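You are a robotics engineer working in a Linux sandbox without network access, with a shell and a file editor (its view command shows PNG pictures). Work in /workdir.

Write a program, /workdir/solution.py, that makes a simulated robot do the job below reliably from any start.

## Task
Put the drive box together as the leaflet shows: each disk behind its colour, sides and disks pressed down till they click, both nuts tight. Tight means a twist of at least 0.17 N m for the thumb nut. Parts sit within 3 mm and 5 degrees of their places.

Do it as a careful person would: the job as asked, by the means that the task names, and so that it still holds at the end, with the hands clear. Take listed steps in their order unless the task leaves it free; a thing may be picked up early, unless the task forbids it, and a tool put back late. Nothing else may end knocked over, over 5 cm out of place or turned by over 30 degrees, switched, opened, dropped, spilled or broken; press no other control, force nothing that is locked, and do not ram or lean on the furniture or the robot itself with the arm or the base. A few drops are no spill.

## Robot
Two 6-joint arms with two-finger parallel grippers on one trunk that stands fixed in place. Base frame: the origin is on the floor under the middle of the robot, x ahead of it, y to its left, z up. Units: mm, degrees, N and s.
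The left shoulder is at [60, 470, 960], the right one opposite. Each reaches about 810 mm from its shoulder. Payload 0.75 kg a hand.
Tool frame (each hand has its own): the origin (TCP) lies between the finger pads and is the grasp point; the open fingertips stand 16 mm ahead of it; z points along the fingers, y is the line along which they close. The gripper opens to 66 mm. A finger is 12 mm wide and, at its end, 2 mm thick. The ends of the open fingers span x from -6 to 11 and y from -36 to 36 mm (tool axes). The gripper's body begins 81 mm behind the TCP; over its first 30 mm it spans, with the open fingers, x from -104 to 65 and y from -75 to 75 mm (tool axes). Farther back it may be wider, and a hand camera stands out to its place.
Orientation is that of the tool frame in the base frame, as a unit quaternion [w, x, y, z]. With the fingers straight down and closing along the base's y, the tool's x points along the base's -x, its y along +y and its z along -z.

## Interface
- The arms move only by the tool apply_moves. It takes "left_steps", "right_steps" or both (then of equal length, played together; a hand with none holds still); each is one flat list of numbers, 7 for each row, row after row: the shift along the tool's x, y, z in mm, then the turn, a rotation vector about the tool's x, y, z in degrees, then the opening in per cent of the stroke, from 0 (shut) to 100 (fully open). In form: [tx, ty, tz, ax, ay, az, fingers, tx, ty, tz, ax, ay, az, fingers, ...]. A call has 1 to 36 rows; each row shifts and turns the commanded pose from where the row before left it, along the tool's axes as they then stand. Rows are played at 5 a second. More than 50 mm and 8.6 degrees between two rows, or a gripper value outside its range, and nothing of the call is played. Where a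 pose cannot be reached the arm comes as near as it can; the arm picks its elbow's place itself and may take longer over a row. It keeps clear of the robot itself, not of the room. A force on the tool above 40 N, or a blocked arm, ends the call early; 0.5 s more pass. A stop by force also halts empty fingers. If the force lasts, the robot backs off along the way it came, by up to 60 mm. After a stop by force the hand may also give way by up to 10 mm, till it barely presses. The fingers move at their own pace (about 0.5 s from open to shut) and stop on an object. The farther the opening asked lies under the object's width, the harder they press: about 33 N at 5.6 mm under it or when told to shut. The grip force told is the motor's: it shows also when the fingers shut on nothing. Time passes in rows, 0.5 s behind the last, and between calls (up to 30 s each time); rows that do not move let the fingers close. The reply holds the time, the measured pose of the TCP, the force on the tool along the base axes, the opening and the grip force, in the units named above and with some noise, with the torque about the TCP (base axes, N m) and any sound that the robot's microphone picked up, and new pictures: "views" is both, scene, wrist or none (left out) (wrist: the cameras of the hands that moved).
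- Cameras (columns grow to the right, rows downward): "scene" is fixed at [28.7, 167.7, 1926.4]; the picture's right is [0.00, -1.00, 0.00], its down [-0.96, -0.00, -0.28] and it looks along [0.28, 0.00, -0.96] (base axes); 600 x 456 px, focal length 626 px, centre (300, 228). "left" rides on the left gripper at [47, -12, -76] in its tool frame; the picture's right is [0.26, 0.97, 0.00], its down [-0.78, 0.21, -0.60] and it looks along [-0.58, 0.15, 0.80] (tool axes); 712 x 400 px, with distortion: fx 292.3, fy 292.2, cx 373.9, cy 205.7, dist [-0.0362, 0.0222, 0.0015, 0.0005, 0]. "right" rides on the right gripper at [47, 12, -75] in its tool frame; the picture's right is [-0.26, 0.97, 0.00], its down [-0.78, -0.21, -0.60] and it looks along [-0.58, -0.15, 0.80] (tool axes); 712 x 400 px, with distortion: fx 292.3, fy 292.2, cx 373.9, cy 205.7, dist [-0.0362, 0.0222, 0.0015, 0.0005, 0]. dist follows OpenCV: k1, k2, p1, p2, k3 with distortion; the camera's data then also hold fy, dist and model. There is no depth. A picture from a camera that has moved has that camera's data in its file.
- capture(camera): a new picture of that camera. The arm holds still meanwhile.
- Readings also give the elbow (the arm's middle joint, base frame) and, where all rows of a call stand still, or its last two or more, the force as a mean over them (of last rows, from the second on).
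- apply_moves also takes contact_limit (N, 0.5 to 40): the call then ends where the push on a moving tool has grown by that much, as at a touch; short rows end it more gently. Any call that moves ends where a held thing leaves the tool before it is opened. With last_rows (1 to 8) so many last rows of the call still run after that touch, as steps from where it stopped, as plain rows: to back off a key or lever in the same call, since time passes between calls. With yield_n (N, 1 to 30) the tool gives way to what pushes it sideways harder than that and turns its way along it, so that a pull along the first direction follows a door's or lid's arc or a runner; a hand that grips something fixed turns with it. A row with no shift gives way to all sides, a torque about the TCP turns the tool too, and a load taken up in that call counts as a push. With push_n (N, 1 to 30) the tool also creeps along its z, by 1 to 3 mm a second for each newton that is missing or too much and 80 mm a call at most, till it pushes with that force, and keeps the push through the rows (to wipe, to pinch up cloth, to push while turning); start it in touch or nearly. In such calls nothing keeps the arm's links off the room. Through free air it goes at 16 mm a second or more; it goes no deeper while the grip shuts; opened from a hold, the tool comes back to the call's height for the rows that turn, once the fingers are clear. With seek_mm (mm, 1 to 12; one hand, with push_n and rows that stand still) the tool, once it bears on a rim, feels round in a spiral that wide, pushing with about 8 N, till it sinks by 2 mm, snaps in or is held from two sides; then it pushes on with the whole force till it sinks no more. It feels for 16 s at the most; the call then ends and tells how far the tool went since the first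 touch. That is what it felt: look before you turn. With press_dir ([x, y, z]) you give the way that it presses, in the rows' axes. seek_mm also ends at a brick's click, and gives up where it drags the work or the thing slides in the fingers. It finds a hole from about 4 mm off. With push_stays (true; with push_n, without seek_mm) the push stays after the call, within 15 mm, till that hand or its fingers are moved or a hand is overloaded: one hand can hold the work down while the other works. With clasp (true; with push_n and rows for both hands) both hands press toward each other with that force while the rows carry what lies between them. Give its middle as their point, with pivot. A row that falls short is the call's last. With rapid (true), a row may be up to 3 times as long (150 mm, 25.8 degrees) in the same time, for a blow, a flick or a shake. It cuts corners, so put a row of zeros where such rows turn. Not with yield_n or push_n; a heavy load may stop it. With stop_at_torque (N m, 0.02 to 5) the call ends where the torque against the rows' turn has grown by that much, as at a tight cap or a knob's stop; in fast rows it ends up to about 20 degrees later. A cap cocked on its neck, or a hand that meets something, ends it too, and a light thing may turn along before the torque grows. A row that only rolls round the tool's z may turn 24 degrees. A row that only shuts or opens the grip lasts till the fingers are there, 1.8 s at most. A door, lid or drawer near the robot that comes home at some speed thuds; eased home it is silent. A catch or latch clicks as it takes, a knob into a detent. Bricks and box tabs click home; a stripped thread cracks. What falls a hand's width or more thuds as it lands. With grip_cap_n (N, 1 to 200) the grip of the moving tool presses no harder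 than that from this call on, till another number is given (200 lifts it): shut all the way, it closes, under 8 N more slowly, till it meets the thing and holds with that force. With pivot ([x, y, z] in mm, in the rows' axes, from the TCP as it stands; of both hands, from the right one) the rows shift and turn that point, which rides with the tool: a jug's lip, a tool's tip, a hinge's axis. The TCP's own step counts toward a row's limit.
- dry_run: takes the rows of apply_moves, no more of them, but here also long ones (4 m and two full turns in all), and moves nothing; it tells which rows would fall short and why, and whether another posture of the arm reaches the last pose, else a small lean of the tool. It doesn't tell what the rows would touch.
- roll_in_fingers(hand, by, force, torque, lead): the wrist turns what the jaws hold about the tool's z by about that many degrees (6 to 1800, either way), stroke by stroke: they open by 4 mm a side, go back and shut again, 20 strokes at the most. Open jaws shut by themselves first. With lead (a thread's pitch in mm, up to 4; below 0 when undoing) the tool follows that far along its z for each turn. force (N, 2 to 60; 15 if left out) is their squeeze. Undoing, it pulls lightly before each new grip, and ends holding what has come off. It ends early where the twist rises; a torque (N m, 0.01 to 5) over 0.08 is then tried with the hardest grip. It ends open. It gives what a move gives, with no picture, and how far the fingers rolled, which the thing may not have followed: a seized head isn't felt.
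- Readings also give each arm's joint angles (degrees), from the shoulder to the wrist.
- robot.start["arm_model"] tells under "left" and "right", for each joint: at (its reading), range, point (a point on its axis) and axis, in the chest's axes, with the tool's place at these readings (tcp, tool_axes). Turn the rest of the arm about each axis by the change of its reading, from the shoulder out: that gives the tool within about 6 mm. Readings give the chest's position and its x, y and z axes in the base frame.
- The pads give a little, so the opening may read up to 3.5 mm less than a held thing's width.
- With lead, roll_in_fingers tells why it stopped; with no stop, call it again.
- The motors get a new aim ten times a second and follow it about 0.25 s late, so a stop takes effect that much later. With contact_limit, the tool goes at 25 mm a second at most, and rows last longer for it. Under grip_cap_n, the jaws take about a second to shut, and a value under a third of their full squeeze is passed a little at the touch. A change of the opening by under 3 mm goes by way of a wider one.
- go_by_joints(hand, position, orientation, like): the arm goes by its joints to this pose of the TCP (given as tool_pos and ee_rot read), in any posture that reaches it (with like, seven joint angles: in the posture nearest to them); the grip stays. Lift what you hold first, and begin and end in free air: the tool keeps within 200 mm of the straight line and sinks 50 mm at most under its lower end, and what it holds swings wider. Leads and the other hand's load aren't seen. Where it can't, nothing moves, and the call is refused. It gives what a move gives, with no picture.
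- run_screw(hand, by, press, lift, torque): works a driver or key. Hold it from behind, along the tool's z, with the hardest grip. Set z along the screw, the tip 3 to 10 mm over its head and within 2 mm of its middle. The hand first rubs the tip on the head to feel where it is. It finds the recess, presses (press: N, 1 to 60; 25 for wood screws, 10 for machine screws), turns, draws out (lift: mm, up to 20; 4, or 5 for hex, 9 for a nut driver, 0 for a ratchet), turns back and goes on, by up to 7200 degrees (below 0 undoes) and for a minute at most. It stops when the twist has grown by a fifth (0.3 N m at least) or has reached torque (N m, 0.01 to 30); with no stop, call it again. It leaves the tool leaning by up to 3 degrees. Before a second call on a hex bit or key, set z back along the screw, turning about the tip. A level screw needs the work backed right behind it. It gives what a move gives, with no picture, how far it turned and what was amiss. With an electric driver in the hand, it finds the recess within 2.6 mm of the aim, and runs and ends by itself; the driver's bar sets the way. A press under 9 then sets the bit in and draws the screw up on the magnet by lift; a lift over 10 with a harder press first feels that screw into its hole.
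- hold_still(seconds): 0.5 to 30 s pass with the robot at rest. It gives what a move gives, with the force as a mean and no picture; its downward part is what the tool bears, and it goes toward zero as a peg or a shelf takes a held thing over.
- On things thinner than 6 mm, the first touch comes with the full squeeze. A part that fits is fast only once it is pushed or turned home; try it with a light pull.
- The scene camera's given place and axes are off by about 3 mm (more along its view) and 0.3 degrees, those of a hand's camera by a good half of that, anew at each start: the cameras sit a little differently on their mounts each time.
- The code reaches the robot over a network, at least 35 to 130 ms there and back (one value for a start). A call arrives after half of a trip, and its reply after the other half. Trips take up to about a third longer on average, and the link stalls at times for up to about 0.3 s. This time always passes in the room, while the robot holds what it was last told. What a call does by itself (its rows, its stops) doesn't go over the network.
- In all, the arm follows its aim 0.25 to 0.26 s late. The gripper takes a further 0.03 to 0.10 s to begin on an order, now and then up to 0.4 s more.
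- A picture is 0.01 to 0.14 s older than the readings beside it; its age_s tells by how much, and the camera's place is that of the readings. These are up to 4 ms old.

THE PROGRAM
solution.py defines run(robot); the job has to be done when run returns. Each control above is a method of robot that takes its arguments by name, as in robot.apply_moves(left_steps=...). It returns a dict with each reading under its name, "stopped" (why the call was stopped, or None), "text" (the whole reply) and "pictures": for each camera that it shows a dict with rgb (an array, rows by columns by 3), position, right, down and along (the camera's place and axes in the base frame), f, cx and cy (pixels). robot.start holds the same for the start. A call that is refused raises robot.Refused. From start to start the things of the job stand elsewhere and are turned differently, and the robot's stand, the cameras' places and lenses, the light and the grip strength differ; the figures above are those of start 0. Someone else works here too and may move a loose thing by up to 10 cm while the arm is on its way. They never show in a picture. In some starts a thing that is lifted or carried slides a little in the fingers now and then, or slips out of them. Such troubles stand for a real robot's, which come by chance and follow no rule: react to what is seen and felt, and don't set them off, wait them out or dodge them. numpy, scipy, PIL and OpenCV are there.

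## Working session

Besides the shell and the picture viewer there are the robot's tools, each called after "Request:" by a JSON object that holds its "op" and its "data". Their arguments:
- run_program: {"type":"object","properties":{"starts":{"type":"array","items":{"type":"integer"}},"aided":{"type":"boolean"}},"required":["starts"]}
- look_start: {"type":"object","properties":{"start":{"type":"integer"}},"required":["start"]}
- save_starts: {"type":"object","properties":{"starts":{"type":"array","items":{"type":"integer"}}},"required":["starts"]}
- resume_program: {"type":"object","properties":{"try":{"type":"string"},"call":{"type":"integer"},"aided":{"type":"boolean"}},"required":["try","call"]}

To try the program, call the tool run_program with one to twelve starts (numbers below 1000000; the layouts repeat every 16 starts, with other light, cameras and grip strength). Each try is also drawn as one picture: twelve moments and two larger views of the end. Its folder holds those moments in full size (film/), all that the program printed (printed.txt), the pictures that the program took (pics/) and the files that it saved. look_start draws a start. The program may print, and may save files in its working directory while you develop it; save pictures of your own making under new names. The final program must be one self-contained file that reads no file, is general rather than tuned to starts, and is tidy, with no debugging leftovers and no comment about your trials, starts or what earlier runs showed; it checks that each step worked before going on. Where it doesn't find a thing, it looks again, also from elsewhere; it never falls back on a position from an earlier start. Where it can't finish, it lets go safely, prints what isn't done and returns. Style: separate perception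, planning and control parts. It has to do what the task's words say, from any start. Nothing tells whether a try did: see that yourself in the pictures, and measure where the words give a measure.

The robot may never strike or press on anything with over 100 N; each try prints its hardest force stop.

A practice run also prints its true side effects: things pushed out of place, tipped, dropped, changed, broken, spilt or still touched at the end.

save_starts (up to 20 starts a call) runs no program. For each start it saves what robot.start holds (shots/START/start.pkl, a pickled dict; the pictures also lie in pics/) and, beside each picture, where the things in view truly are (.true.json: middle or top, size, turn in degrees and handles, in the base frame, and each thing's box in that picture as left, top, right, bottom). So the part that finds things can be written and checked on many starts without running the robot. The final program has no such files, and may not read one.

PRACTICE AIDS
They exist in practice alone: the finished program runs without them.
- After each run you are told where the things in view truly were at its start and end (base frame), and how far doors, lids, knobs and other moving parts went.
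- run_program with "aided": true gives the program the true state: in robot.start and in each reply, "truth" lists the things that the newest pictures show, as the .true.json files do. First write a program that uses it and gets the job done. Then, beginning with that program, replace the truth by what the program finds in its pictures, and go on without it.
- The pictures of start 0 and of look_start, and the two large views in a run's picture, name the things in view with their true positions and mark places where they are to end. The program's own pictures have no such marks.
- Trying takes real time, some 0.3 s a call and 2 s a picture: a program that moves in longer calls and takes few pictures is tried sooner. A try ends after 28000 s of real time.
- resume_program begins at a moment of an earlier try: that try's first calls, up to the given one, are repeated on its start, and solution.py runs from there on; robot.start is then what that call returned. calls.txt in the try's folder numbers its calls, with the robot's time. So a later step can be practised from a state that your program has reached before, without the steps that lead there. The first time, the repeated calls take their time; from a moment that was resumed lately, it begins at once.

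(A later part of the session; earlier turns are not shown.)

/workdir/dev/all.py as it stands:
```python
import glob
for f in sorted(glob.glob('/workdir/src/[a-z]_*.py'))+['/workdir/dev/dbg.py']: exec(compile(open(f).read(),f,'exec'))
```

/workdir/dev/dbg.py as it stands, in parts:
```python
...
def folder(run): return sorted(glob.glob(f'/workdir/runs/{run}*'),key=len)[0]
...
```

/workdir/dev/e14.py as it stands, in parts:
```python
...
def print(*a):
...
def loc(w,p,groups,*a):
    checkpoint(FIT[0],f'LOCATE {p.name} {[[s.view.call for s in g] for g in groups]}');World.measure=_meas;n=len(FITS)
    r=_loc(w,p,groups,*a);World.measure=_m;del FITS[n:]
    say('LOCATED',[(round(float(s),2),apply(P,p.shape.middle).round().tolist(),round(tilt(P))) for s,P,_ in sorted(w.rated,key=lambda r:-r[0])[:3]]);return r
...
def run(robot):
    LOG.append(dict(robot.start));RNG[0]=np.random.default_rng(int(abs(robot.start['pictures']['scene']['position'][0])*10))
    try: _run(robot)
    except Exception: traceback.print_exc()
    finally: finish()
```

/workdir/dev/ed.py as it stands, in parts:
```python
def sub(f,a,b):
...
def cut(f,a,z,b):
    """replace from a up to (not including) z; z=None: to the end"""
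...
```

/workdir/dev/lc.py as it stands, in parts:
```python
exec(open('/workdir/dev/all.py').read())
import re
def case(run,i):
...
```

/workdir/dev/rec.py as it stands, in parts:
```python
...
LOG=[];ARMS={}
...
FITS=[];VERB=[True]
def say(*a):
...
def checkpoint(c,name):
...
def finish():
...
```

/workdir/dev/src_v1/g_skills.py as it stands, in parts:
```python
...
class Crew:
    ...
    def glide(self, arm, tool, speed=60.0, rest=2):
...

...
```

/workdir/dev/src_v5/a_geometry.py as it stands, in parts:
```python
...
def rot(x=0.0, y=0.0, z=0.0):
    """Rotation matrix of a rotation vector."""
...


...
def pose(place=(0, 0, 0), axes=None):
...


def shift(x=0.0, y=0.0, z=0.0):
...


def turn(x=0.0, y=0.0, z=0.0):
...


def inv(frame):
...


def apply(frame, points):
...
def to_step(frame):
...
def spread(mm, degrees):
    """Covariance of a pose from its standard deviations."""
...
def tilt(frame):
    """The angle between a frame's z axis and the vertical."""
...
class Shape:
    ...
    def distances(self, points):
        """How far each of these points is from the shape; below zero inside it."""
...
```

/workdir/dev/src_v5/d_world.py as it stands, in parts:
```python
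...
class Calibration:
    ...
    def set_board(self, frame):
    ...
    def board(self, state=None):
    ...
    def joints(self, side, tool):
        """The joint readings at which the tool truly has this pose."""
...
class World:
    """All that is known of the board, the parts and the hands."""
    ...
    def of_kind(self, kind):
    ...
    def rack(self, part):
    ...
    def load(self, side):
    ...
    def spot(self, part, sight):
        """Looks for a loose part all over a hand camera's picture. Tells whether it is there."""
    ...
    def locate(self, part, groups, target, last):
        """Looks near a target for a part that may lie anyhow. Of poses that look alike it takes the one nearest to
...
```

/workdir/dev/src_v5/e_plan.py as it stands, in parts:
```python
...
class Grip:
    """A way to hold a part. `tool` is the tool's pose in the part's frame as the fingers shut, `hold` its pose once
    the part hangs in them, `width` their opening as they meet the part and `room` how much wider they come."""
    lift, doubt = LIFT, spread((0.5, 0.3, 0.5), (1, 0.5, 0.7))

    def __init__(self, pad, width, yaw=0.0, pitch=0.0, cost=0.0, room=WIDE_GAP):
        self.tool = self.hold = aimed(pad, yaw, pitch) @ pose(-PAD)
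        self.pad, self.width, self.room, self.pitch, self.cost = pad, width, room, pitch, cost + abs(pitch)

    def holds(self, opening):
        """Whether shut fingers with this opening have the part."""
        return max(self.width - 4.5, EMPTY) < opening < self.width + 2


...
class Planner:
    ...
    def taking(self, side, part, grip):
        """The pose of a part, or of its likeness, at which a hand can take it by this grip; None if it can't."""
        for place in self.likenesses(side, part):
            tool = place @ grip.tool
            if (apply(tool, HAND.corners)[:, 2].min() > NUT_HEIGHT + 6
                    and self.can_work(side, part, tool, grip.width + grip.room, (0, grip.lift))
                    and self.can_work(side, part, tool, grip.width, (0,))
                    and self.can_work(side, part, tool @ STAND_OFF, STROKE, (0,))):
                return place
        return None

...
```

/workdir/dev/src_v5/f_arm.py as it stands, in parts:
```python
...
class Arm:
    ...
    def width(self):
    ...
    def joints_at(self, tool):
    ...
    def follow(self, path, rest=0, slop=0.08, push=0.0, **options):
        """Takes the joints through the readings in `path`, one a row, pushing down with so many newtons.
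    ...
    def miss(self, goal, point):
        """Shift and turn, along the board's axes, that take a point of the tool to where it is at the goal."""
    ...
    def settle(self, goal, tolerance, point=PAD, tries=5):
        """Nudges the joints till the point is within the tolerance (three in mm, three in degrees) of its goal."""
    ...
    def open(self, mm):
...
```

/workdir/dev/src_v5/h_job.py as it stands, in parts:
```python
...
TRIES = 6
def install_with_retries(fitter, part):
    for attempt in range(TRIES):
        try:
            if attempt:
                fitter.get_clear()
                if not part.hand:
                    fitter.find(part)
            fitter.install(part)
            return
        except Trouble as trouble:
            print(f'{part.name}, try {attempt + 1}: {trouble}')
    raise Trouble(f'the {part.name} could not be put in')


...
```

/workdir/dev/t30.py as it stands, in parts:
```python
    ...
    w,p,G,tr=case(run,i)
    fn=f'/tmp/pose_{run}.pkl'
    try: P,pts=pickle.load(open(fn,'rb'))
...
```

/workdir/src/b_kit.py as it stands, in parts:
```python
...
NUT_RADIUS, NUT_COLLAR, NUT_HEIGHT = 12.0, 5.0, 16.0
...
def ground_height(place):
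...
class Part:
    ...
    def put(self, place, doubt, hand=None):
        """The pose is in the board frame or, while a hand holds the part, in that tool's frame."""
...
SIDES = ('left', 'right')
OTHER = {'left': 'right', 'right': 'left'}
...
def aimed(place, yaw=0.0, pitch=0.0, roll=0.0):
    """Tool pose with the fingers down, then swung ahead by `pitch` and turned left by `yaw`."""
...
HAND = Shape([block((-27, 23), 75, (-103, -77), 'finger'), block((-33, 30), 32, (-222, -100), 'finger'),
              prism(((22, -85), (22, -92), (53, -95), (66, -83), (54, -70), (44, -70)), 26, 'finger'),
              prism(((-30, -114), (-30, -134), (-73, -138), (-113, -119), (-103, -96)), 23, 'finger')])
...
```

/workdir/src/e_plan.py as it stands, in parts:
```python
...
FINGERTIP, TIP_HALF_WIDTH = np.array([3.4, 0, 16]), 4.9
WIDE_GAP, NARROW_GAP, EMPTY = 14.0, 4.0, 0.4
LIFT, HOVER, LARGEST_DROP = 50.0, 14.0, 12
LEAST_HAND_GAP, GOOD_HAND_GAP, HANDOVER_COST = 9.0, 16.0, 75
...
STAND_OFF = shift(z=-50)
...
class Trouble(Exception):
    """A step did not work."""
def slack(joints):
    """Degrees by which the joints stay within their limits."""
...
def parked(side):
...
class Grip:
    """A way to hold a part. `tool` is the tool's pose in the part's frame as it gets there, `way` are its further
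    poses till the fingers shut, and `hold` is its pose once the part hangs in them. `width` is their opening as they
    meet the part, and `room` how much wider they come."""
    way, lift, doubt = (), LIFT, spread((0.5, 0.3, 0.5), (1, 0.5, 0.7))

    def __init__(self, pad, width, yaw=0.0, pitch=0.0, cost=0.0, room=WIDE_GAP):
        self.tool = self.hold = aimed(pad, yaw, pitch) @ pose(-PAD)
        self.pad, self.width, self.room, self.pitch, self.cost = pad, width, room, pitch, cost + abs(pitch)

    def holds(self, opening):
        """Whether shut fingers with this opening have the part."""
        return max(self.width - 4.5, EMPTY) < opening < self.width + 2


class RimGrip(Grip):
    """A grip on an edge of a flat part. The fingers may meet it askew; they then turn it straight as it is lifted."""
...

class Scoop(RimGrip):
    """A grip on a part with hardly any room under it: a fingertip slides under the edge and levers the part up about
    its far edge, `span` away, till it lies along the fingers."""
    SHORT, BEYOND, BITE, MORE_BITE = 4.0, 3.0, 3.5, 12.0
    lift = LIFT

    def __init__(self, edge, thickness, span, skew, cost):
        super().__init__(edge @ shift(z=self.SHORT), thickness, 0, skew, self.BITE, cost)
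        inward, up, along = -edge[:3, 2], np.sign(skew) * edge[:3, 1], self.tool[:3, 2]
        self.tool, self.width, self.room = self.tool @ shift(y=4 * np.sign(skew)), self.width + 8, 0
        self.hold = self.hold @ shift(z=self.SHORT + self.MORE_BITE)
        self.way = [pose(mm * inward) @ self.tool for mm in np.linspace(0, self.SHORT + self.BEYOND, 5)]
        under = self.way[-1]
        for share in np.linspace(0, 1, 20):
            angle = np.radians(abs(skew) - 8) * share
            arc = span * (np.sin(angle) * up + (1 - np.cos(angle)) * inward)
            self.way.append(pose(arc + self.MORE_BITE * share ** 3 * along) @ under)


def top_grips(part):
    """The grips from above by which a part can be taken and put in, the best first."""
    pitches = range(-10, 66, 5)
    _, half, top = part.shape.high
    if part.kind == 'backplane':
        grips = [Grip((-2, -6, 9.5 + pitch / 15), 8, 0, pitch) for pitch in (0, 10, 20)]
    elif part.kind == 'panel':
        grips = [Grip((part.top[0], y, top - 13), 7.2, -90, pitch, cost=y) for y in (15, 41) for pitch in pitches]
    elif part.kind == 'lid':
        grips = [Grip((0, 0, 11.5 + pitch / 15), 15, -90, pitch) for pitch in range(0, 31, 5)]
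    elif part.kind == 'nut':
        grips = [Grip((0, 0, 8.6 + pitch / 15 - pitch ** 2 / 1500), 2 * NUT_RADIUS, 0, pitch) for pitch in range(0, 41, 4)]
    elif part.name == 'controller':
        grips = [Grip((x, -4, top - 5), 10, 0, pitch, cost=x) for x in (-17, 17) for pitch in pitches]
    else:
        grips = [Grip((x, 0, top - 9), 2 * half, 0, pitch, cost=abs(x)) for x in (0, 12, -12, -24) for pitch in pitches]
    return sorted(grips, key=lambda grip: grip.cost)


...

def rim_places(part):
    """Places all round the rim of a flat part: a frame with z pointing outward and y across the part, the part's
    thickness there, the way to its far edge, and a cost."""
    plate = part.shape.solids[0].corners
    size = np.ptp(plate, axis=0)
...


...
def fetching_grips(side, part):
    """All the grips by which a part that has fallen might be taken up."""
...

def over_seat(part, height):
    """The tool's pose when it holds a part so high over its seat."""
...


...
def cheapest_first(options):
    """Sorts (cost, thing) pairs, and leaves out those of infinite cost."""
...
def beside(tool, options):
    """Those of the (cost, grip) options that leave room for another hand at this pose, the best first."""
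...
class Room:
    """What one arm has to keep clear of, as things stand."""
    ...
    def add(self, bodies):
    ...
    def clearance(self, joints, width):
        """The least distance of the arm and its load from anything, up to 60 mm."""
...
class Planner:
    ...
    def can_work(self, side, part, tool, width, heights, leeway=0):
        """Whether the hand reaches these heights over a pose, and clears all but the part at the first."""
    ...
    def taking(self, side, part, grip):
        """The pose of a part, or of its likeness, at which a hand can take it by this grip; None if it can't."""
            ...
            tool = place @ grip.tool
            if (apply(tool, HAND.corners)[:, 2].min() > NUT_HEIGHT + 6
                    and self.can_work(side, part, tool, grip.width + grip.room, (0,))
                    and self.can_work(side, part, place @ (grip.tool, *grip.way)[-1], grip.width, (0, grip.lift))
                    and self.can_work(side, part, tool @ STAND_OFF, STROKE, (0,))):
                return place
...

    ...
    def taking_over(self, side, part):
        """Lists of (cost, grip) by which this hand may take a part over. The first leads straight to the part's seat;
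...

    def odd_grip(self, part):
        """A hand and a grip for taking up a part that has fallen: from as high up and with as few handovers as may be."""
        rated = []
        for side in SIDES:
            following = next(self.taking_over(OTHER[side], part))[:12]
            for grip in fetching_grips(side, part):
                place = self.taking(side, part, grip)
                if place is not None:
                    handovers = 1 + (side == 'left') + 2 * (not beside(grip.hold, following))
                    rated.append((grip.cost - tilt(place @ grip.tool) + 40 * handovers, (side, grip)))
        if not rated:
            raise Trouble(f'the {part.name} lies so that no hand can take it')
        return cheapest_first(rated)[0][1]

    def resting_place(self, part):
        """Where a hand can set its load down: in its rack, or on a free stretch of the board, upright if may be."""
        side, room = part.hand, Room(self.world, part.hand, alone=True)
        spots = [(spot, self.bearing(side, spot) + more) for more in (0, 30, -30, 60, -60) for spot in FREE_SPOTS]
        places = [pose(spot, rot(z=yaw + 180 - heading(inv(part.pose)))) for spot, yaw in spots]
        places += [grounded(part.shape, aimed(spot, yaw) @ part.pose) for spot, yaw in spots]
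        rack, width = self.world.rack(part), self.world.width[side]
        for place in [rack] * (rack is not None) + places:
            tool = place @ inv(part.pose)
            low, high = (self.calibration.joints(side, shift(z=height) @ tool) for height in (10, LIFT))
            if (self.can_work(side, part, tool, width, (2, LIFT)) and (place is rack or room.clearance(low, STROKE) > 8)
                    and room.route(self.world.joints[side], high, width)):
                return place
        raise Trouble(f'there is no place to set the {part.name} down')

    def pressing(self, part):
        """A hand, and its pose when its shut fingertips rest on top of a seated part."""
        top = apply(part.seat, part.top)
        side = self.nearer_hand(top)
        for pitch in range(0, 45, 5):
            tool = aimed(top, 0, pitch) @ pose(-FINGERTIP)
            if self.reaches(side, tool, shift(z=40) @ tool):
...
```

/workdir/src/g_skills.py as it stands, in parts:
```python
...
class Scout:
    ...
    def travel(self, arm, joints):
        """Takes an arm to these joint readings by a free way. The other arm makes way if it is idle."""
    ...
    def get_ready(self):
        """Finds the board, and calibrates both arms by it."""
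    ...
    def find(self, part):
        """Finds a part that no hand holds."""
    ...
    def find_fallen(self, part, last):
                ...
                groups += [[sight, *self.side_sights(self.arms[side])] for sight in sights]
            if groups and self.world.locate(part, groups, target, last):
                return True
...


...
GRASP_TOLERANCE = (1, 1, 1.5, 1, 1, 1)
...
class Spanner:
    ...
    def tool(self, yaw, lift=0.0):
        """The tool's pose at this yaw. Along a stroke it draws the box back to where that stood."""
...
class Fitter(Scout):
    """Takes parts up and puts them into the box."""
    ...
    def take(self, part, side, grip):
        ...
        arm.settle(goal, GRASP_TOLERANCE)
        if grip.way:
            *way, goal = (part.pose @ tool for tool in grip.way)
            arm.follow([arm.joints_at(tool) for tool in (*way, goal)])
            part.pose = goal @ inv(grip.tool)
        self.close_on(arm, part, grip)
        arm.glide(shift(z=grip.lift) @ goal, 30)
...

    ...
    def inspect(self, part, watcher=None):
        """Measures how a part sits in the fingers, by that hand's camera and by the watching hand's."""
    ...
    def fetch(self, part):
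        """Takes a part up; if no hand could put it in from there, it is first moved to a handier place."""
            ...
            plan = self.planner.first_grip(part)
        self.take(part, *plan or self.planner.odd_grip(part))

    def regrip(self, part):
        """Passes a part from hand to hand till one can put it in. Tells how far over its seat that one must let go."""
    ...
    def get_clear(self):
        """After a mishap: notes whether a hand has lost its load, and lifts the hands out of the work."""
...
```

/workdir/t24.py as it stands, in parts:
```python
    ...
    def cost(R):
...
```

```bash
cd /workdir; python3 - <<'E'
exec(open('/workdir/dev/ed.py').read())
sub('src/e_plan.py',"> NUT_HEIGHT + 6\n","> NUT_HEIGHT\n")
E
cat > dev/t32.py <<'E'
exec(open('/workdir/dev/lc.py').read())
import glob,time
for d in sorted(glob.glob('/workdir/runs/028_*'))[int(sys.argv[1])::2]:
    run=d.split('/')[-1];seen=set()
    for i,n in re.findall(r'\[(\d+)\] CHECKPOINT LOCATE (\w+)',open(d+'/trace.txt').read()):
        if n in seen or n in('left','right'): continue
        seen.add(n);i=int(i);w,p,G,tr=case(run,i);L=load(run)
        B=next(np.array((*t['centre'][:2],752)) for t in L[0]['truth'] if t['name']=='drive box base')
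        T={tuple((np.array(t['centre'])-B).round().astype(int).tolist())+(t['tilt'],) for l in L[i-25:i+1] for t in l.get('truth',[]) if 'nut' in t['name']}
        t0=time.time()
        for nut in w.of_kind('nut'):
            any(w.spot(nut,g[0]) for g in G)
        print(run,n,[None if n.pose is None else n.pose[:3,3].round().tolist() for n in w.of_kind('nut')],T,round(time.time()-t0))
E
python3 dev/t32.py 0 > /tmp/a & python3 dev/t32.py 1 > /tmp/b; wait; cat /tmp/a /tmp/b
```

```text
028_start523 backplane [[-121.0, -191.0, -0.0], [-105.0, -44.0, 0.0]] {(-130, -245, 8, 0), (-121, -191, 8, 0)} 4
028_start523 controller [[-121.0, -191.0, 0.0], [-130.0, -245.0, 0.0]] {(-130, -245, 8, 0), (-121, -191, 8, 0)} 2
028_start536 lid [None, None] {(-130, -175, 8, 0), (-137, -259, 8, 0)} 5
028_start539 controller [[-124.0, -202.0, 0.0], None] {(-123, -198, 9, 37), (-130, -246, 8, 7)} 3
028_start541 rear [None, None] {(-145, -159, 8, 0), (-130, -245, 8, 0)} 7
028_start541 fan [[-130.0, -245.0, 0.0], [-145.0, -158.0, -0.0]] {(-145, -159, 8, 0), (-130, -245, 8, 0)} 2
028_start529 controller [[-130.0, -245.0, -0.0], None] {(-130, -175, 8, 0), (-130, -245, 8, 0)} 5
028_start529 filter [[-130.0, -174.0, 0.0], [-130.0, -245.0, -0.0]] {(-130, -175, 8, 0), (-130, -245, 8, 0)} 1
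028_start529 fan [[-130.0, -245.0, 0.0], [-130.0, -174.0, -0.0]] {(-130, -175, 8, 0), (-130, -245, 8, 0)} 2
028_start533 controller [[-130.0, -175.0, 0.0], [-114.0, -242.0, 0.0]] {(-130, -175, 8, 0), (-114, -242, 8, 0)} 2
028_start537 front [None, None] {(-130, -175, 8, 0), (-116, -241, 8, 0)} 8
028_start537 controller [[-130.0, -175.0, 0.0], [-116.0, -241.0, -0.0]] {(-130, -175, 8, 0), (-116, -241, 8, 0)} 2
028_start537 fan [[-116.0, -241.0, 0.0], [-130.0, -175.0, -0.0]] {(-130, -175, 8, 0), (-116, -241, 8, 0)} 1
028_start540 controller [[-130.0, -175.0, 0.0], None] {(-130, -175, 8, 0), (-131, -245, 8, 2)} 2
028_start540 fan [[-130.0, -245.0, 0.0], [-130.0, -175.0, -0.0]] {(-130, -245, 8, 0), (-130, -176, 8, 0)} 2
028_start550 filter [[-110.0, -190.0, 0.0], [-108.0, -234.0, 0.0]] {(-110, -190, 8, 0), (-108, -234, 8, 0)} 1
028_start550 fan [[-108.0, -234.0, -0.0], [-110.0, -190.0, -0.0]] {(-110, -190, 8, 0), (-108, -234, 8, 0)} 2
```

```bash
cd /workdir; python3 - <<'E'
exec(open('/workdir/dev/ed.py').read())
sub('src/g_skills.py',"""            if groups and self.world.locate(""","""            for nut, (sight, *_) in itertools.product(self.world.of_kind('nut'), groups):
                if part.slotted and nut.pose is None:
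                    self.world.spot(nut, sight)
            if groups and self.world.locate(""")
sub('src/h_job.py',"""                if not part.hand:
                    fitter.find(part)
""","""                if not part.hand:
                    part.fallen = part.fallen or attempt >= TRIES // 2
                    fitter.find(part)
""")
E
cat > dev/e16.py <<'E'

_loc=World.locate;FIT=[None]
def loc(w,p,groups,*a):
    checkpoint(FIT[0],f'LOCATE {p.name} {[[s.view.call for s in g] for g in groups]}');World.measure=_meas;n=len(FITS)
    r=_loc(w,p,groups,*a);World.measure=_m;del FITS[n:]
    say('LOCATED',[(round(float(s),2),apply(P,p.shape.middle).round().tolist(),round(tilt(P))) for s,P,_ in sorted(w.rated,key=lambda r:-r[0])[:3]]);return r
World.locate=loc
_take=Fitter.take
def take(c,p,side,grip):
    say('TAKE');print('TAKE',len(LOG),side,type(grip).__name__,round(grip.cost),round(grip.width,1),apply(p.pose,p.shape.middle).round(),round(tilt(p.pose@turn(x=90))));_take(c,p,side,grip)
Fitter.take=take
def run(robot):
    LOG.append(dict(robot.start));rng=np.random.default_rng(int(abs(robot.start['pictures']['scene']['position'][0])*10))
    try:
        c=FIT[0]=Fitter(robot);c.get_ready()
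        p=[p for p in c.world.parts if p.name=='fan'][0];c.fetch(p);a=c.arms[p.hand]
        a.glide(shift(rng.normal()*8,-rng.uniform(3,12),20)@p.rack@turn(x=12,z=rng.normal()*12)@inv(p.pose))
        a.opening=60;a.glide(a.tool@shift(z=-40),rest=3)
        for k in range(3):
            try:
                c.get_clear();c.find(p);c.fetch(p);a=c.arms[p.hand];T=p.pose;s=c.inspect(p)
                print('held',a.width,round(s,2),to_step(inv(T)@p.pose).round());c.regrip(p);print('OK',round(c.inspect(p),2));break
            except Trouble as t:
                print(len(LOG),t)
                if 'no hand' in str(t): break
    except Exception: traceback.print_exc()
    finally: finish()
E
sh dev/mk.sh e16
```

```text
(no output)
```

Request:
{"op": "run_program", "data": {"starts": [0,2,5,9,11], "aided": true}}

```text
start 0: the program ran to its end; ended at 228 s after 106 calls; force stops 0; side effects: store fan is still touched; picture: runs/030_start0/film.png
truly, at the start (base frame, mm): backplane board middle [300.0, 225.0, 764.0], turned -90.0 degrees; fan cassette middle [380.0, -61.0, 802.0], turned -90.0 degrees; dust filter middle [380.0, -1.0, 802.0], turned -90.0 degrees; controller card middle [380.0, 53.0, 802.0], turned -90.0 degrees; drive box lid middle [415.0, 505.0, 762.0], turned 0.0 degrees; front side panel middle [415.0, 427.0, 807.0], turned 0.0 degrees; rear side panel middle [415.0, 378.0, 807.0], turned 0.0 degrees; red disk drive middle [500.0, -19.0, 805.0], turned -90.0 degrees; yellow disk drive middle [500.0, 65.0, 805.0], turned -90.0 degrees; green disk drive middle [500.0, -61.0, 805.0], turned -90.0 degrees; blue disk drive middle [500.0, 23.0, 805.0], turned -90.0 degrees; thumb nut middle [310.0, 68.0, 760.0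], turned -86.0 degrees; thumb nut middle [290.0, -20.0, 760.0], turned -90.0 degrees; drive box base middle [420.0, 225.0, 821.0], turned -90.0 degrees; blue job board middle [405.0, 225.0, 762.0], turned -90.0 degrees
truly, at the end (base frame, mm): backplane board middle [300.0, 225.0, 764.0], turned -90.0 degrees; fan cassette middle [340.0, 10.0, 974.0], turned -7.0 degrees; dust filter middle [380.0, -1.0, 802.0], turned -90.0 degrees; controller card middle [380.0, 53.0, 802.0], turned -90.0 degrees; drive box lid middle [415.0, 505.0, 762.0], turned 0.0 degrees; front side panel middle [415.0, 427.0, 807.0], turned 0.0 degrees; rear side panel middle [415.0, 378.0, 807.0], turned 0.0 degrees; red disk drive middle [500.0, -19.0, 805.0], turned -90.0 degrees; yellow disk drive middle [500.0, 65.0, 805.0], turned -90.0 degrees; green disk drive middle [500.0, -61.0, 805.0], turned -90.0 degrees; blue disk drive middle [500.0, 23.0, 805.0], turned -90.0 degrees; thumb nut middle [310.0, 68.0, 760.0], turned -86.0 degrees; thumb nut middle [290.0, -20.0, 760.0], turned -90.0 degrees; drive box base middle [420.0, 225.0, 821.0], turned -90.0 degrees; blue job board middle [405.0, 225.0, 762.0], turned -90.0 degrees; blue staff t-shirt middle [627.0, -266.0, 784.0], its own corners (two of the hem, then the upper outer ends) [[533.0, -273.0, 743.0], [637.0, -247.0, 742.0], [546.0, -394.0, 752.0], [558.0, -206.0, 741.0]], the middle of its top edge [737.0, -297.0, 745.0], 12% lying open
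TAKE 33 left Grip 32 15.0 [ -40. -286.   50.] 90
TAKE 83 right RimGrip -198 24.8 [ -65. -311.   19.] 160
held 14.0 0.92 [-1. -0. -1. -2. -5.  1.]
OK 0.93

start 2: the program ran to its end; ended at 154 s after 84 calls; force stops 0; side effects: none; picture: runs/030_start2/film.png
truly, at the start (base frame, mm): backplane board middle [350.0, 125.0, 764.0], turned -90.0 degrees; fan cassette middle [430.0, -161.0, 802.0], turned -90.0 degrees; dust filter middle [430.0, -101.0, 802.0], turned -90.0 degrees; controller card middle [430.0, -47.0, 802.0], turned -90.0 degrees; drive box lid middle [524.0, 484.0, 761.0], turned -105.0 degrees; front side panel middle [465.0, 327.0, 807.0], turned 0.0 degrees; rear side panel middle [465.0, 278.0, 807.0], turned 0.0 degrees; red disk drive middle [550.0, -119.0, 805.0], turned -90.0 degrees; yellow disk drive middle [550.0, -35.0, 805.0], turned -90.0 degrees; green disk drive middle [550.0, -161.0, 805.0], turned -90.0 degrees; blue disk drive middle [550.0, -77.0, 805.0], turned -90.0 degrees; thumb nut middle [332.0, -61.0, 760.0], turned -56.0 degrees; thumb nut middle [333.0, -134.0, 760.0], turned 150.0 degrees; drive box base middle [470.0, 125.0, 821.0], turned -90.0 degrees; blue job board middle [455.0, 125.0, 762.0], turned -90.0 degrees
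truly, at the end (base frame, mm): backplane board middle [350.0, 125.0, 764.0], turned -90.0 degrees; fan cassette middle [435.0, -234.0, 756.0], turned 90.0 degrees; dust filter middle [430.0, -101.0, 802.0], turned -90.0 degrees; controller card middle [430.0, -47.0, 802.0], turned -90.0 degrees; drive box lid middle [524.0, 484.0, 761.0], turned -105.0 degrees; front side panel middle [465.0, 327.0, 807.0], turned 0.0 degrees; rear side panel middle [465.0, 278.0, 807.0], turned 0.0 degrees; red disk drive middle [550.0, -119.0, 805.0], turned -90.0 degrees; yellow disk drive middle [550.0, -35.0, 805.0], turned -90.0 degrees; green disk drive middle [550.0, -161.0, 805.0], turned -90.0 degrees; blue disk drive middle [550.0, -77.0, 805.0], turned -90.0 degrees; thumb nut middle [332.0, -61.0, 760.0], turned -56.0 degrees; thumb nut middle [333.0, -134.0, 760.0], turned 150.0 degrees; drive box base middle [470.0, 125.0, 821.0], turned -90.0 degrees; blue job board middle [455.0, 125.0, 762.0], turned -90.0 degrees; drive box leaflet middle [767.0, 58.0, 873.0], turned -95.0 degrees
TAKE 33 right Grip 50 15.0 [ -40. -286.   50.] 90
85 the fan lies so that no hand can take it

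start 5: the program ran to its end; ended at 237 s after 106 calls; force stops 0; side effects: store fan is still touched; picture: runs/030_start5/film.png
truly, at the start (base frame, mm): backplane board middle [400.0, 125.0, 764.0], turned -90.0 degrees; fan cassette middle [480.0, -161.0, 802.0], turned -90.0 degrees; dust filter middle [480.0, -101.0, 802.0], turned -90.0 degrees; controller card middle [480.0, -47.0, 802.0], turned -90.0 degrees; drive box lid middle [536.0, 484.0, 761.0], turned 57.0 degrees; front side panel middle [515.0, 327.0, 807.0], turned 0.0 degrees; rear side panel middle [515.0, 278.0, 807.0], turned 0.0 degrees; red disk drive middle [600.0, -119.0, 805.0], turned -90.0 degrees; yellow disk drive middle [600.0, -35.0, 805.0], turned -90.0 degrees; green disk drive middle [600.0, -161.0, 805.0], turned -90.0 degrees; blue disk drive middle [600.0, -77.0, 805.0], turned -90.0 degrees; thumb nut middle [390.0, -50.0, 760.0], turned -90.0 degrees; thumb nut middle [406.0, -117.0, 760.0], turned -175.0 degrees; drive box base middle [520.0, 125.0, 821.0], turned -90.0 degrees; blue job board middle [505.0, 125.0, 762.0], turned -90.0 degrees; drive box leaflet middle [821.0, 108.0, 873.0], turned -86.0 degrees
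truly, at the end (base frame, mm): backplane board middle [400.0, 125.0, 764.0], turned -90.0 degrees; fan cassette middle [333.0, 7.0, 977.0], turned -5.0 degrees; dust filter middle [480.0, -101.0, 802.0], turned -90.0 degrees; controller card middle [480.0, -47.0, 802.0], turned -90.0 degrees; drive box lid middle [536.0, 484.0, 761.0], turned 57.0 degrees; front side panel middle [515.0, 327.0, 807.0], turned 0.0 degrees; rear side panel middle [515.0, 278.0, 807.0], turned 0.0 degrees; red disk drive middle [600.0, -119.0, 805.0], turned -90.0 degrees; yellow disk drive middle [600.0, -35.0, 805.0], turned -90.0 degrees; green disk drive middle [600.0, -161.0, 805.0], turned -90.0 degrees; blue disk drive middle [600.0, -77.0, 805.0], turned -90.0 degrees; thumb nut middle [406.0, -117.0, 760.0], turned -175.0 degrees; drive box base middle [520.0, 125.0, 821.0], turned -90.0 degrees; blue job board middle [505.0, 125.0, 762.0], turned -90.0 degrees
TAKE 33 right Grip 80 15.0 [ -40. -286.   50.] 90
TAKE 85 right Grip 85 15.0 [ -95. -371.   23.] 90
held 14.0 0.93 [-3.  1. -2.  0.  2. -1.]
OK 0.87

start 9: the program ran to its end; ended at 156 s after 85 calls; force stops 0; side effects: none; picture: runs/030_start9/film.png
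truly, at the start (base frame, mm): backplane board middle [350.0, 175.0, 764.0], turned -90.0 degrees; fan cassette middle [430.0, -111.0, 802.0], turned -90.0 degrees; dust filter middle [430.0, -51.0, 802.0], turned -90.0 degrees; controller card middle [430.0, 3.0, 802.0], turned -90.0 degrees; drive box lid middle [434.0, 545.0, 759.0], turned -20.0 degrees; front side panel middle [465.0, 377.0, 807.0], turned 0.0 degrees; rear side panel middle [465.0, 328.0, 807.0], turned 0.0 degrees; red disk drive middle [550.0, -69.0, 805.0], turned -90.0 degrees; yellow disk drive middle [550.0, 15.0, 805.0], turned -90.0 degrees; green disk drive middle [550.0, -111.0, 805.0], turned -90.0 degrees; blue disk drive middle [550.0, -27.0, 805.0], turned -90.0 degrees; thumb nut middle [340.0, 0.0, 760.0], turned -90.0 degrees; thumb nut middle [354.0, -66.0, 760.0], turned 29.0 degrees; drive box base middle [470.0, 175.0, 821.0], turned -90.0 degrees; blue job board middle [455.0, 175.0, 762.0], turned -90.0 degrees; drive box leaflet middle [747.0, 146.0, 873.0], turned -91.0 degrees
truly, at the end (base frame, mm): backplane board middle [350.0, 175.0, 764.0], turned -90.0 degrees; fan cassette middle [402.0, -249.0, 747.0], turned 77.0 degrees; dust filter middle [430.0, -51.0, 802.0], turned -90.0 degrees; controller card middle [430.0, 3.0, 802.0], turned -90.0 degrees; drive box lid middle [434.0, 545.0, 759.0], turned -20.0 degrees; front side panel middle [465.0, 377.0, 807.0], turned 0.0 degrees; rear side panel middle [465.0, 328.0, 807.0], turned 0.0 degrees; red disk drive middle [550.0, -69.0, 805.0], turned -90.0 degrees; yellow disk drive middle [550.0, 15.0, 805.0], turned -90.0 degrees; green disk drive middle [550.0, -111.0, 805.0], turned -90.0 degrees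; blue disk drive middle [550.0, -27.0, 805.0], turned -90.0 degrees; thumb nut middle [340.0, 0.0, 760.0], turned -90.0 degrees; thumb nut middle [354.0, -66.0, 760.0], turned 29.0 degrees; drive box base middle [470.0, 175.0, 821.0], turned -90.0 degrees; blue job board middle [455.0, 175.0, 762.0], turned -90.0 degrees; drive box leaflet middle [747.0, 146.0, 873.0], turned -91.0 degrees
TAKE 33 right Grip 65 15.0 [ -40. -286.   50.] 90
86 the fan lies so that no hand can take it

start 11: the program ran to its end; ended at 152 s after 84 calls; force stops 0; side effects: none; picture: runs/030_start11/film.png
truly, at the start (base frame, mm): backplane board middle [250.0, 125.0, 764.0], turned -90.0 degrees; fan cassette middle [330.0, -161.0, 802.0], turned -90.0 degrees; dust filter middle [330.0, -101.0, 802.0], turned -90.0 degrees; controller card middle [330.0, -47.0, 802.0], turned -90.0 degrees; drive box lid middle [301.0, 470.0, 762.0], turned -9.0 degrees; front side panel middle [365.0, 327.0, 807.0], turned 0.0 degrees; rear side panel middle [365.0, 278.0, 807.0], turned 0.0 degrees; red disk drive middle [450.0, -119.0, 805.0], turned -90.0 degrees; yellow disk drive middle [450.0, -35.0, 805.0], turned -90.0 degrees; green disk drive middle [450.0, -161.0, 805.0], turned -90.0 degrees; blue disk drive middle [450.0, -77.0, 805.0], turned -90.0 degrees; thumb nut middle [249.0, -66.0, 760.0], turned 61.0 degrees; thumb nut middle [240.0, -120.0, 760.0], turned -90.0 degrees; drive box base middle [370.0, 125.0, 821.0], turned -90.0 degrees; blue job board middle [355.0, 125.0, 762.0], turned -90.0 degrees; drive box leaflet middle [657.0, 76.0, 873.0], turned -94.0 degrees
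truly, at the end (base frame, mm): backplane board middle [250.0, 125.0, 764.0], turned -90.0 degrees; fan cassette middle [331.0, -235.0, 756.0], turned 90.0 degrees; dust filter middle [330.0, -101.0, 802.0], turned -90.0 degrees; controller card middle [330.0, -47.0, 802.0], turned -90.0 degrees; drive box lid middle [301.0, 470.0, 762.0], turned -9.0 degrees; front side panel middle [365.0, 327.0, 807.0], turned 0.0 degrees; rear side panel middle [365.0, 278.0, 807.0], turned 0.0 degrees; red disk drive middle [450.0, -119.0, 805.0], turned -90.0 degrees; yellow disk drive middle [450.0, -35.0, 805.0], turned -90.0 degrees; green disk drive middle [450.0, -161.0, 805.0], turned -90.0 degrees; blue disk drive middle [450.0, -77.0, 805.0], turned -90.0 degrees; thumb nut middle [249.0, -66.0, 760.0], turned 61.0 degrees; thumb nut middle [240.0, -120.0, 760.0], turned -90.0 degrees; drive box base middle [370.0, 125.0, 821.0], turned -90.0 degrees; blue job board middle [355.0, 125.0, 762.0], turned -90.0 degrees; blue staff t-shirt middle [577.0, -366.0, 784.0], its own corners (two of the hem, then the upper outer ends) [[483.0, -373.0, 743.0], [587.0, -347.0, 742.0], [496.0, -494.0, 752.0], [508.0, -306.0, 741.0]], the middle of its top edge [687.0, -397.0, 745.0], 12% lying open
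TAKE 34 right Grip 37 15.0 [ -40. -286.   50.] 90
85 the fan lies so that no hand can take it
```

```bash
cd /workdir; cat > dev/t31.py <<'E'
exec(open('/workdir/dev/lc.py').read())
for run in sys.argv[1:]:
    i=int(re.findall(r'\[(\d+)\] CHECKPOINT LOCATE',open(folder(run)+'/trace.txt').read())[-1])
    w,p,G,tr=case(run,i);fn=f'/tmp/pose_{run}.pkl'
    try: P,pts=pickle.load(open(fn,'rb'))
    except Exception:
        c=tr[-1]['centre']*(1,1,0);w.locate(p,G,c,p.rack);P=p.pose;pickle.dump((P,0),open(fn,'wb'))
    for s in SIDES: w.joints[s]=parked(s);w.width[s]=66
    p.put(P,spread(1,1));pl=Planner(w);print(apply(P,p.shape.solids[0].corners).round().astype(int).tolist())
    for side in SIDES:
        R=Room(w,side,ignore=p,alone=True)
        for g in fetching_grips(side,p):
            if g.way and tilt(P@g.tool)>100:
                lo=lambda T:min((apply(P@T,FINGERTIP+(0,s*g.width/2,0)) for s in(1,-1)),key=lambda x:x[2]).round().tolist()
                J=[w.calibration.joints(side,T) for T in (P@g.tool,P@g.tool@STAND_OFF,P@g.way[-1],shift(z=g.lift)@P@g.way[-1])]
                if slack(J[0])>-5 and R.clearance(J[0],g.width)>1.5: print(side,round(g.cost),lo(g.tool),round(tilt(P@g.tool)),[round(slack(j)) for j in J],[round(float(R.clearance(j,wd)),1) for j,wd in zip(J,(g.width,66,g.width))],round(apply(P@g.tool, HAND.corners)[:, 2].min()),J[0].round())
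E
time python3 dev/t31.py 030_start2 030_start11
```

```text
Traceback (most recent call last):
  File "/workdir/dev/t31.py", line 4, in <module>
    w,p,G,tr=case(run,i);fn=f'/tmp/pose_{run}.pkl'
             ~~~~^^^^^^^
  File "<string>", line 6, in case
  File "/workdir/dev/dbg.py", line 49, in sight_at
    return w.overview(p) if c=='scene' else w.see(c,p)
                                            ~~~~~^^^^^
  File "/workdir/src/d_world.py", line 354, in see
    fit = self._fit_landmarks(side, view, frame, covariance + seen_as(frame, spread(0.4, 0.15)))
  File "/workdir/src/d_world.py", line 315, in _fit_landmarks
    return Fit(view, landmarks, frame, covariance, self._hiders(camera, frame, others))
  File "/workdir/src/c_vision.py", line 179, in __init__
    outline = self._outline(frame)
  File "/workdir/src/c_vision.py", line 191, in _outline
    return Outline(self.view, [(shape, frame @ place) for shape, place in self.group], self.hiders)
  File "/workdir/src/c_vision.py", line 109, in __init__
    depth, colour = cast(view, [*bodies, *hiders], np.vstack([pixels + k * normals for k in (0, -1.3, 1.3)]))
                    ~~~~^^^^^^^^^^^^^^^^^^^^^^^^^^^^^^^^^^^^^^^^^^^^^^^^^^^^^^^^^^^^^^^^^^^^^^^^^^^^^^^^^^^^^
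  File "/workdir/src/c_vision.py", line 96, in cast
    colour[near[hit]] = np.where(upward[:, None], *PAINT[solid.paint])
                                                   ~~~~~^^^^^^^^^^^^^
KeyError: 'disk'

real	0m1.912s
user	0m1.177s
sys	0m0.187s
```

```bash
cd /workdir; sed -i '1a PAINT["disk"]=PAINT["shiny"]' dev/t31.py; time python3 dev/t31.py 030_start2 030_start11 030_start9
```

```text
Traceback (most recent call last):
  File "/workdir/dev/t31.py", line 5, in <module>
    w,p,G,tr=case(run,i);fn=f'/tmp/pose_{run}.pkl'
             ~~~~^^^^^^^
  File "<string>", line 6, in case
  File "/workdir/dev/dbg.py", line 49, in sight_at
    return w.overview(p) if c=='scene' else w.see(c,p)
                                            ~~~~~^^^^^
  File "/workdir/src/d_world.py", line 354, in see
    fit = self._fit_landmarks(side, view, frame, covariance + seen_as(frame, spread(0.4, 0.15)))
  File "/workdir/src/d_world.py", line 315, in _fit_landmarks
    return Fit(view, landmarks, frame, covariance, self._hiders(camera, frame, others))
  File "/workdir/src/c_vision.py", line 179, in __init__
    outline = self._outline(frame)
  File "/workdir/src/c_vision.py", line 191, in _outline
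    return Outline(self.view, [(shape, frame @ place) for shape, place in self.group], self.hiders)
  File "/workdir/src/c_vision.py", line 109, in __init__
    depth, colour = cast(view, [*bodies, *hiders], np.vstack([pixels + k * normals for k in (0, -1.3, 1.3)]))
                    ~~~~^^^^^^^^^^^^^^^^^^^^^^^^^^^^^^^^^^^^^^^^^^^^^^^^^^^^^^^^^^^^^^^^^^^^^^^^^^^^^^^^^^^^^
  File "/workdir/src/c_vision.py", line 96, in cast
    colour[near[hit]] = np.where(upward[:, None], *PAINT[solid.paint])
                                                   ~~~~~^^^^^^^^^^^^^
KeyError: 'controller'

real	0m1.136s
user	0m1.167s
sys	0m0.083s
```

```bash
cd /workdir; cat > dev/t31.py <<'E'
exec(open('/workdir/dev/all.py').read())
P0=pickle.load(open('/tmp/pose_028_start550.pkl','rb'))[0]
for base,P in (((470,125),shift(10,-3,-.6)@P0),((370,125),shift(6,-4,-.8)@P0)):
    w=World();w.calibration.set_board(shift(*base,752));p=[p for p in w.parts if p.name=='fan'][0]
    for q in w.parts[:9]: q.put(q.seat,q.doubt)
    for s in SIDES: w.joints[s]=parked(s);w.width[s]=66
    p.put(P,spread(1,1));pl=Planner(w);print(base)
    for side in SIDES:
        R=Room(w,side,ignore=p,alone=True)
        for g in fetching_grips(side,p):
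            if g.way and tilt(P@g.tool)>100:
                lo=lambda T:min((apply(P@T,FINGERTIP+(0,s*g.width/2,0)) for s in(1,-1)),key=lambda x:x[2]).round().tolist()
                J=[w.calibration.joints(side,T) for T in (P@g.tool,P@g.tool@STAND_OFF,P@g.way[-1],shift(z=g.lift)@P@g.way[-1])]
                if slack(J[0])>-5 and R.clearance(J[0],g.width)>1.5: print(side,round(g.cost),lo(g.tool),round(tilt(P@g.tool)),[round(slack(j)) for j in J],[round(float(R.clearance(j,wd)),1) for j,wd in zip(J,(g.width,66,g.width))],round(apply(P@g.tool, HAND.corners)[:, 2].min()),J[0].round())
E
time python3 dev/t31.py
```

```text
(470, 125)
right 92 [-71.0, -357.0, -5.0] 134 [16, 15, 9, 5] [4.3, 17.2, 27.1] 12 [  46.   29.  134. -132.   34.  -92.]
right 92 [-71.0, -357.0, -5.0] 134 [15, 15, 9, 5] [4.3, 17.2, 27.1] 14 [  47.   29.  133. -129.   33.   87.]
(370, 125)
right 152 [-76.0, -358.0, -6.0] 148 [2, 2, -4, -8] [4.0, -7.2, 35.1] 40 [  54.   19.  144. -117.   20.  -99.]
right 152 [-76.0, -358.0, -6.0] 148 [2, 2, -3, 1] [4.0, -7.3, 35.1] 42 [  55.   19.  143. -113.   20.   78.]
real	0m3.021s
user	0m3.120s
sys	0m0.068s
```

```bash
cd /workdir; python3 - <<'E'
exec(open('/workdir/dev/ed.py').read())
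sub('src/e_plan.py','''    """A way to hold a part. `tool` is the tool's pose in the part's frame as it gets there, `way` are its further
    poses till the fingers shut, and `hold` is its pose once the part hangs in them. `width` is their opening as they
    meet the part, and `room` how much wider they come."""
    way, lift, doubt = (), LIFT, spread((0.5, 0.3, 0.5), (1, 0.5, 0.7))
''','''    """A way to hold a part. `tool` is the tool's pose in the part's frame as the fingers shut, `hold` its pose once
    the part hangs in them, `width` their opening as they meet the part and `room` how much wider they come."""
    lift, doubt = LIFT, spread((0.5, 0.3, 0.5), (1, 0.5, 0.7))
''')
cut('src/e_plan.py','class Scoop','def top_grips','')
cut('src/e_plan.py','def rim_places','def over_seat','''def rim_places(part, shares=(-0.8, -0.4, 0, 0.4, 0.8)):
    """Places all round the rim of a flat part, so far from the middle of each edge: a frame with z pointing outward
    and y across the part, the part's thickness there, the way to its far edge, and a cost."""
    plate = part.shape.solids[0].corners
    size = np.ptp(plate, axis=0)
    thin, *wide = np.eye(3)[np.argsort(size)]
    under_pad = np.array(list(itertools.product((-5, 0, 5), np.arange(-20, 20, 0.25), (-14, -5))))
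    for outward, across, share in itertools.product((*wide, *-np.array(wide)), (thin, -thin), shares):
        along = np.cross(across, outward)
        edge = pose(plate.min(0) + size / 2 * (1 + outward + share * along), np.c_[along, across, outward])
        inside = under_pad[part.shape.distances(apply(edge, under_pad)) < 0, 1]
        yield edge @ shift(y=(inside.min() + inside.max()) / 2), np.ptp(inside), abs(size @ outward), 30 * abs(share)


def odd_grips(side, part, skews=(0,), bites=(14,)):
    """Grips from all sides, for a part that has fallen. On a nut, the two hands' fingers stand crosswise."""
    if part.kind != 'nut':
        return [RimGrip(edge, thickness, *way, cost) for edge, thickness, _, cost in rim_places(part)
                for way in itertools.product((0, -40, 40), skews, bites)]
    return [Grip((0, 0, 6 if abs(pitch) > 125 else 10.3), 2 * NUT_RADIUS, yaw, pitch, -abs(pitch), room=8)
            for pitch in range(-165, 181, 15) for yaw in ((0, 180) if side == 'left' else (90, -90))]


def tipping_arc(tool, inward, span, thickness):
    """Poses of a tool whose fingertips tip a flat part up on to its far edge, which bears on a step. They begin at
    `tool`, and cut the arc short so that the fingertips press on the part."""
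    tip = apply(tool, FINGERTIP)
    ground = ground_height(pose(tip + (span - 15) * inward))
    first = np.arcsin((tip[2] - ground - thickness / 2) / span)
    for angle in np.linspace(first, np.radians(91), 30):
        ahead, up = (span - TIPPING_PRESS + 0.5j * thickness) * np.exp(1j * angle) * np.array([-1, -1j])
        yield shift(z=ground + up.real - tip[2]) @ pose((span * np.cos(first) + ahead.real) * inward) @ tool


''')
sub('src/e_plan.py','''        ahead, up = (span - TIPPING_PRESS + 0.5j * thickness) * np.exp(1j * angle) * np.array([-1, -1j])
        yield shift(z=ground + up.real - tip[2]) @ pose((span * np.cos(first) + ahead.real) * inward) @ tool
''','''        back, _, up = rot(y=-angle) @ (span - TIPPING_PRESS, 0, thickness / 2)
        yield shift(z=ground + up - tip[2]) @ pose((span - back) * inward) @ tool
''')
sub('src/e_plan.py','''    first = np.arcsin((tip[2] - ground - thickness / 2) / span)
    for angle in np.linspace(first, np.radians(91), 30):''','''    for angle in np.linspace(np.degrees((tip[2] - ground - thickness / 2) / span), 90, 30):''')
sub('src/e_plan.py',"LIFT, HOVER, LARGEST_DROP = 50.0, 14.0, 12","LIFT, HOVER, LARGEST_DROP, TIPPING_PRESS = 50.0, 14.0, 12, 5.0")
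sub('src/e_plan.py',"""                    and self.can_work(side, part, place @ (grip.tool, *grip.way)[-1], grip.width, (0, grip.lift))
""","""                    and self.can_work(side, part, tool, grip.width, (0,))
""")
sub('src/e_plan.py',"grip.width + grip.room, (0,))","grip.width + grip.room, (0, grip.lift))")
sub('src/g_skills.py',"""        if grip.way:
            *way, goal = (part.pose @ tool for tool in grip.way)
            arm.follow([arm.joints_at(tool) for tool in (*way, goal)])
            part.pose = goal @ inv(grip.tool)
""","")
cut('src/e_plan.py','    def odd_grip(','    def resting_place','''    def odd_grip(self, part):
        """A hand and a grip for taking up a part that has fallen, from as high up and with as few handovers as may be;
        or None."""
        rated = []
        for side in SIDES:
            following = next(self.taking_over(OTHER[side], part))[:12]
            for grip in top_grips(part) * (part.kind != 'nut') + odd_grips(side, part, range(-45, 46, 15), (14, 9, 6)):
                place = self.taking(side, part, grip)
                if place is not None:
                    handovers = 1 + (side == 'left') + 2 * (not beside(grip.hold, following))
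                    rated.append((grip.cost - tilt(place @ grip.tool) + 40 * handovers, (side, grip)))
        return cheapest_first(rated)[0][1] if rated else None

    def tipping(self, part):
        """How to slide a part that lies flat against the nearest step of the board: the hand, its pose just short of
        an edge, the direction and length of the way, and the part's span and thickness."""
        options = []
        for edge, thickness, span, _ in rim_places(part, [0]):
            near, far = apply(part.pose @ edge, [(0, 0, 5), (0, 4 - thickness / 2, -span)])
            inward = (far - near) * (1, 1, 0) / np.hypot(*(far - near)[:2])
            ahead = apply(inv(self.world.board.pose), far + np.outer(np.arange(120), inward))
            steps = np.flatnonzero(self.world.board.shape.distances(ahead) < 0)
            if (part.pose @ edge)[2, 1] < 0.8 or not len(steps):
                continue
            near[2] = max(near[2], ground_height(pose(near)) + 3.5)
            for side, pitch, roll in itertools.product(SIDES, (32, 26, 40), (90, -90)):
                tool = aimed(near, np.degrees(np.arctan2(inward[1], inward[0])), pitch, roll) @ pose(-FINGERTIP)
                arc = list(tipping_arc(pose((5 + steps[0]) * inward) @ tool, inward, span, thickness))
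                if all(self.can_work(side, part, each, 0, (0, 30)) for each in (tool, *arc[4::5])):
                    options.append((steps[0], (side, tool, inward, steps[0], span, thickness)))
        if not options:
            raise Trouble(f'the {part.name} lies so that no hand can take it')
        return cheapest_first(options)[0][1]

''')
sub('src/g_skills.py','''        self.take(part, *plan or self.planner.odd_grip(part))
''','''        plan = plan or self.planner.odd_grip(part)
        if not plan:
            self.tip_up(part)
            raise Trouble(f'the {part.name} lay too flat to be taken, and had to be tipped up')
        self.take(part, *plan)

    def tip_up(self, part):
        """Slides a part that lies flat along with the shut fingertips till a step stops it, and tips it up there."""
        side, tool, inward, way, span, thickness = self.planner.tipping(part)
        arm = self.arms[side]
        arm.opening = 0
        self.travel(arm, arm.joints_at(shift(z=30) @ tool))
        arm.glide(tool, 30)
        arm.settle(tool, GRASP_TOLERANCE, FINGERTIP)
        part.fallen = True
        for mm in range(8, way + 30, 4):
            arm.glide(pose(mm * inward) @ tool, 20)
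            short = arm.miss(pose(mm * inward) @ tool, FINGERTIP)[:3] @ inward
            if short > 3.5:
                arc = tipping_arc(pose((mm - short) * inward) @ tool, inward, span, thickness)
                arm.follow([arm.joints_at(each) for each in arc], rest=2)
                break
        arm.glide(shift(z=30) @ arm.tool, 20)
''')
sub('src/e_plan.py',"> NUT_HEIGHT\n","> NUT_HEIGHT + 4\n")
E
sed -i 's/rng.uniform(3,12),20/rng.uniform(3,9),20/; s/range(3)/range(4)/; s/;c.regrip(p)//' dev/e16.py
cat > dev/t31.py <<'E'
exec(open('/workdir/dev/all.py').read())
import time
P0=pickle.load(open('/tmp/pose_028_start550.pkl','rb'))[0]
for base,P in (((470,125),shift(10,-3,-.6)@P0),((370,125),shift(6,-4,-.8)@P0),((520,125),P0),((470,175),pickle.load(open('/tmp/pose_028_start537.pkl','rb'))[0]),((470,225),pickle.load(open('/tmp/pose_028_start541.pkl','rb'))[0])):
    w=World();w.calibration.set_board(shift(*base,752));p=[p for p in w.parts if p.name=='fan'][0]
    for q in w.parts[:9]: q.put(q.seat,q.doubt)
    for s in SIDES: w.joints[s]=parked(s);w.width[s]=66
    p.put(P,spread(1,1));pl=Planner(w)
    try: side,T,*r=pl.tipping(p);print(base,side,apply(T,FINGERTIP),r,[apply(A,FINGERTIP).round() for A in list(tipping_arc(pose(r[0]*(5+r[1]))@T,r[0],*r[2:]))[::14]])
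    except Trouble as t: print(base,t)
E
python3 dev/t31.py; sh dev/mk.sh e16
```

```text
(470, 125) right [ -34.74 -412.53   -6.11] [array([-0.,  1.,  0.]), np.int64(13), np.float64(100.0), np.float64(14.5)] [array([ -35., -390.,   -5.]), array([ -35., -363.,   66.]), array([ -35., -293.,   95.])]
(370, 125) right [ -38.74 -413.53   -6.31] [array([-0.,  1.,  0.]), np.int64(14), np.float64(100.0), np.float64(14.5)] [array([ -39., -390.,   -6.]), array([ -39., -363.,   66.]), array([ -39., -293.,   95.])]
(520, 125) right [ -44.74 -409.53   -5.51] [array([-0.,  1.,  0.]), np.int64(10), np.float64(100.0), np.float64(14.5)] [array([ -45., -390.,   -5.]), array([ -45., -363.,   66.]), array([ -45., -293.,   95.])]
(470, 175) the fan lies so that no hand can take it
(470, 225) the fan lies so that no hand can take it
```

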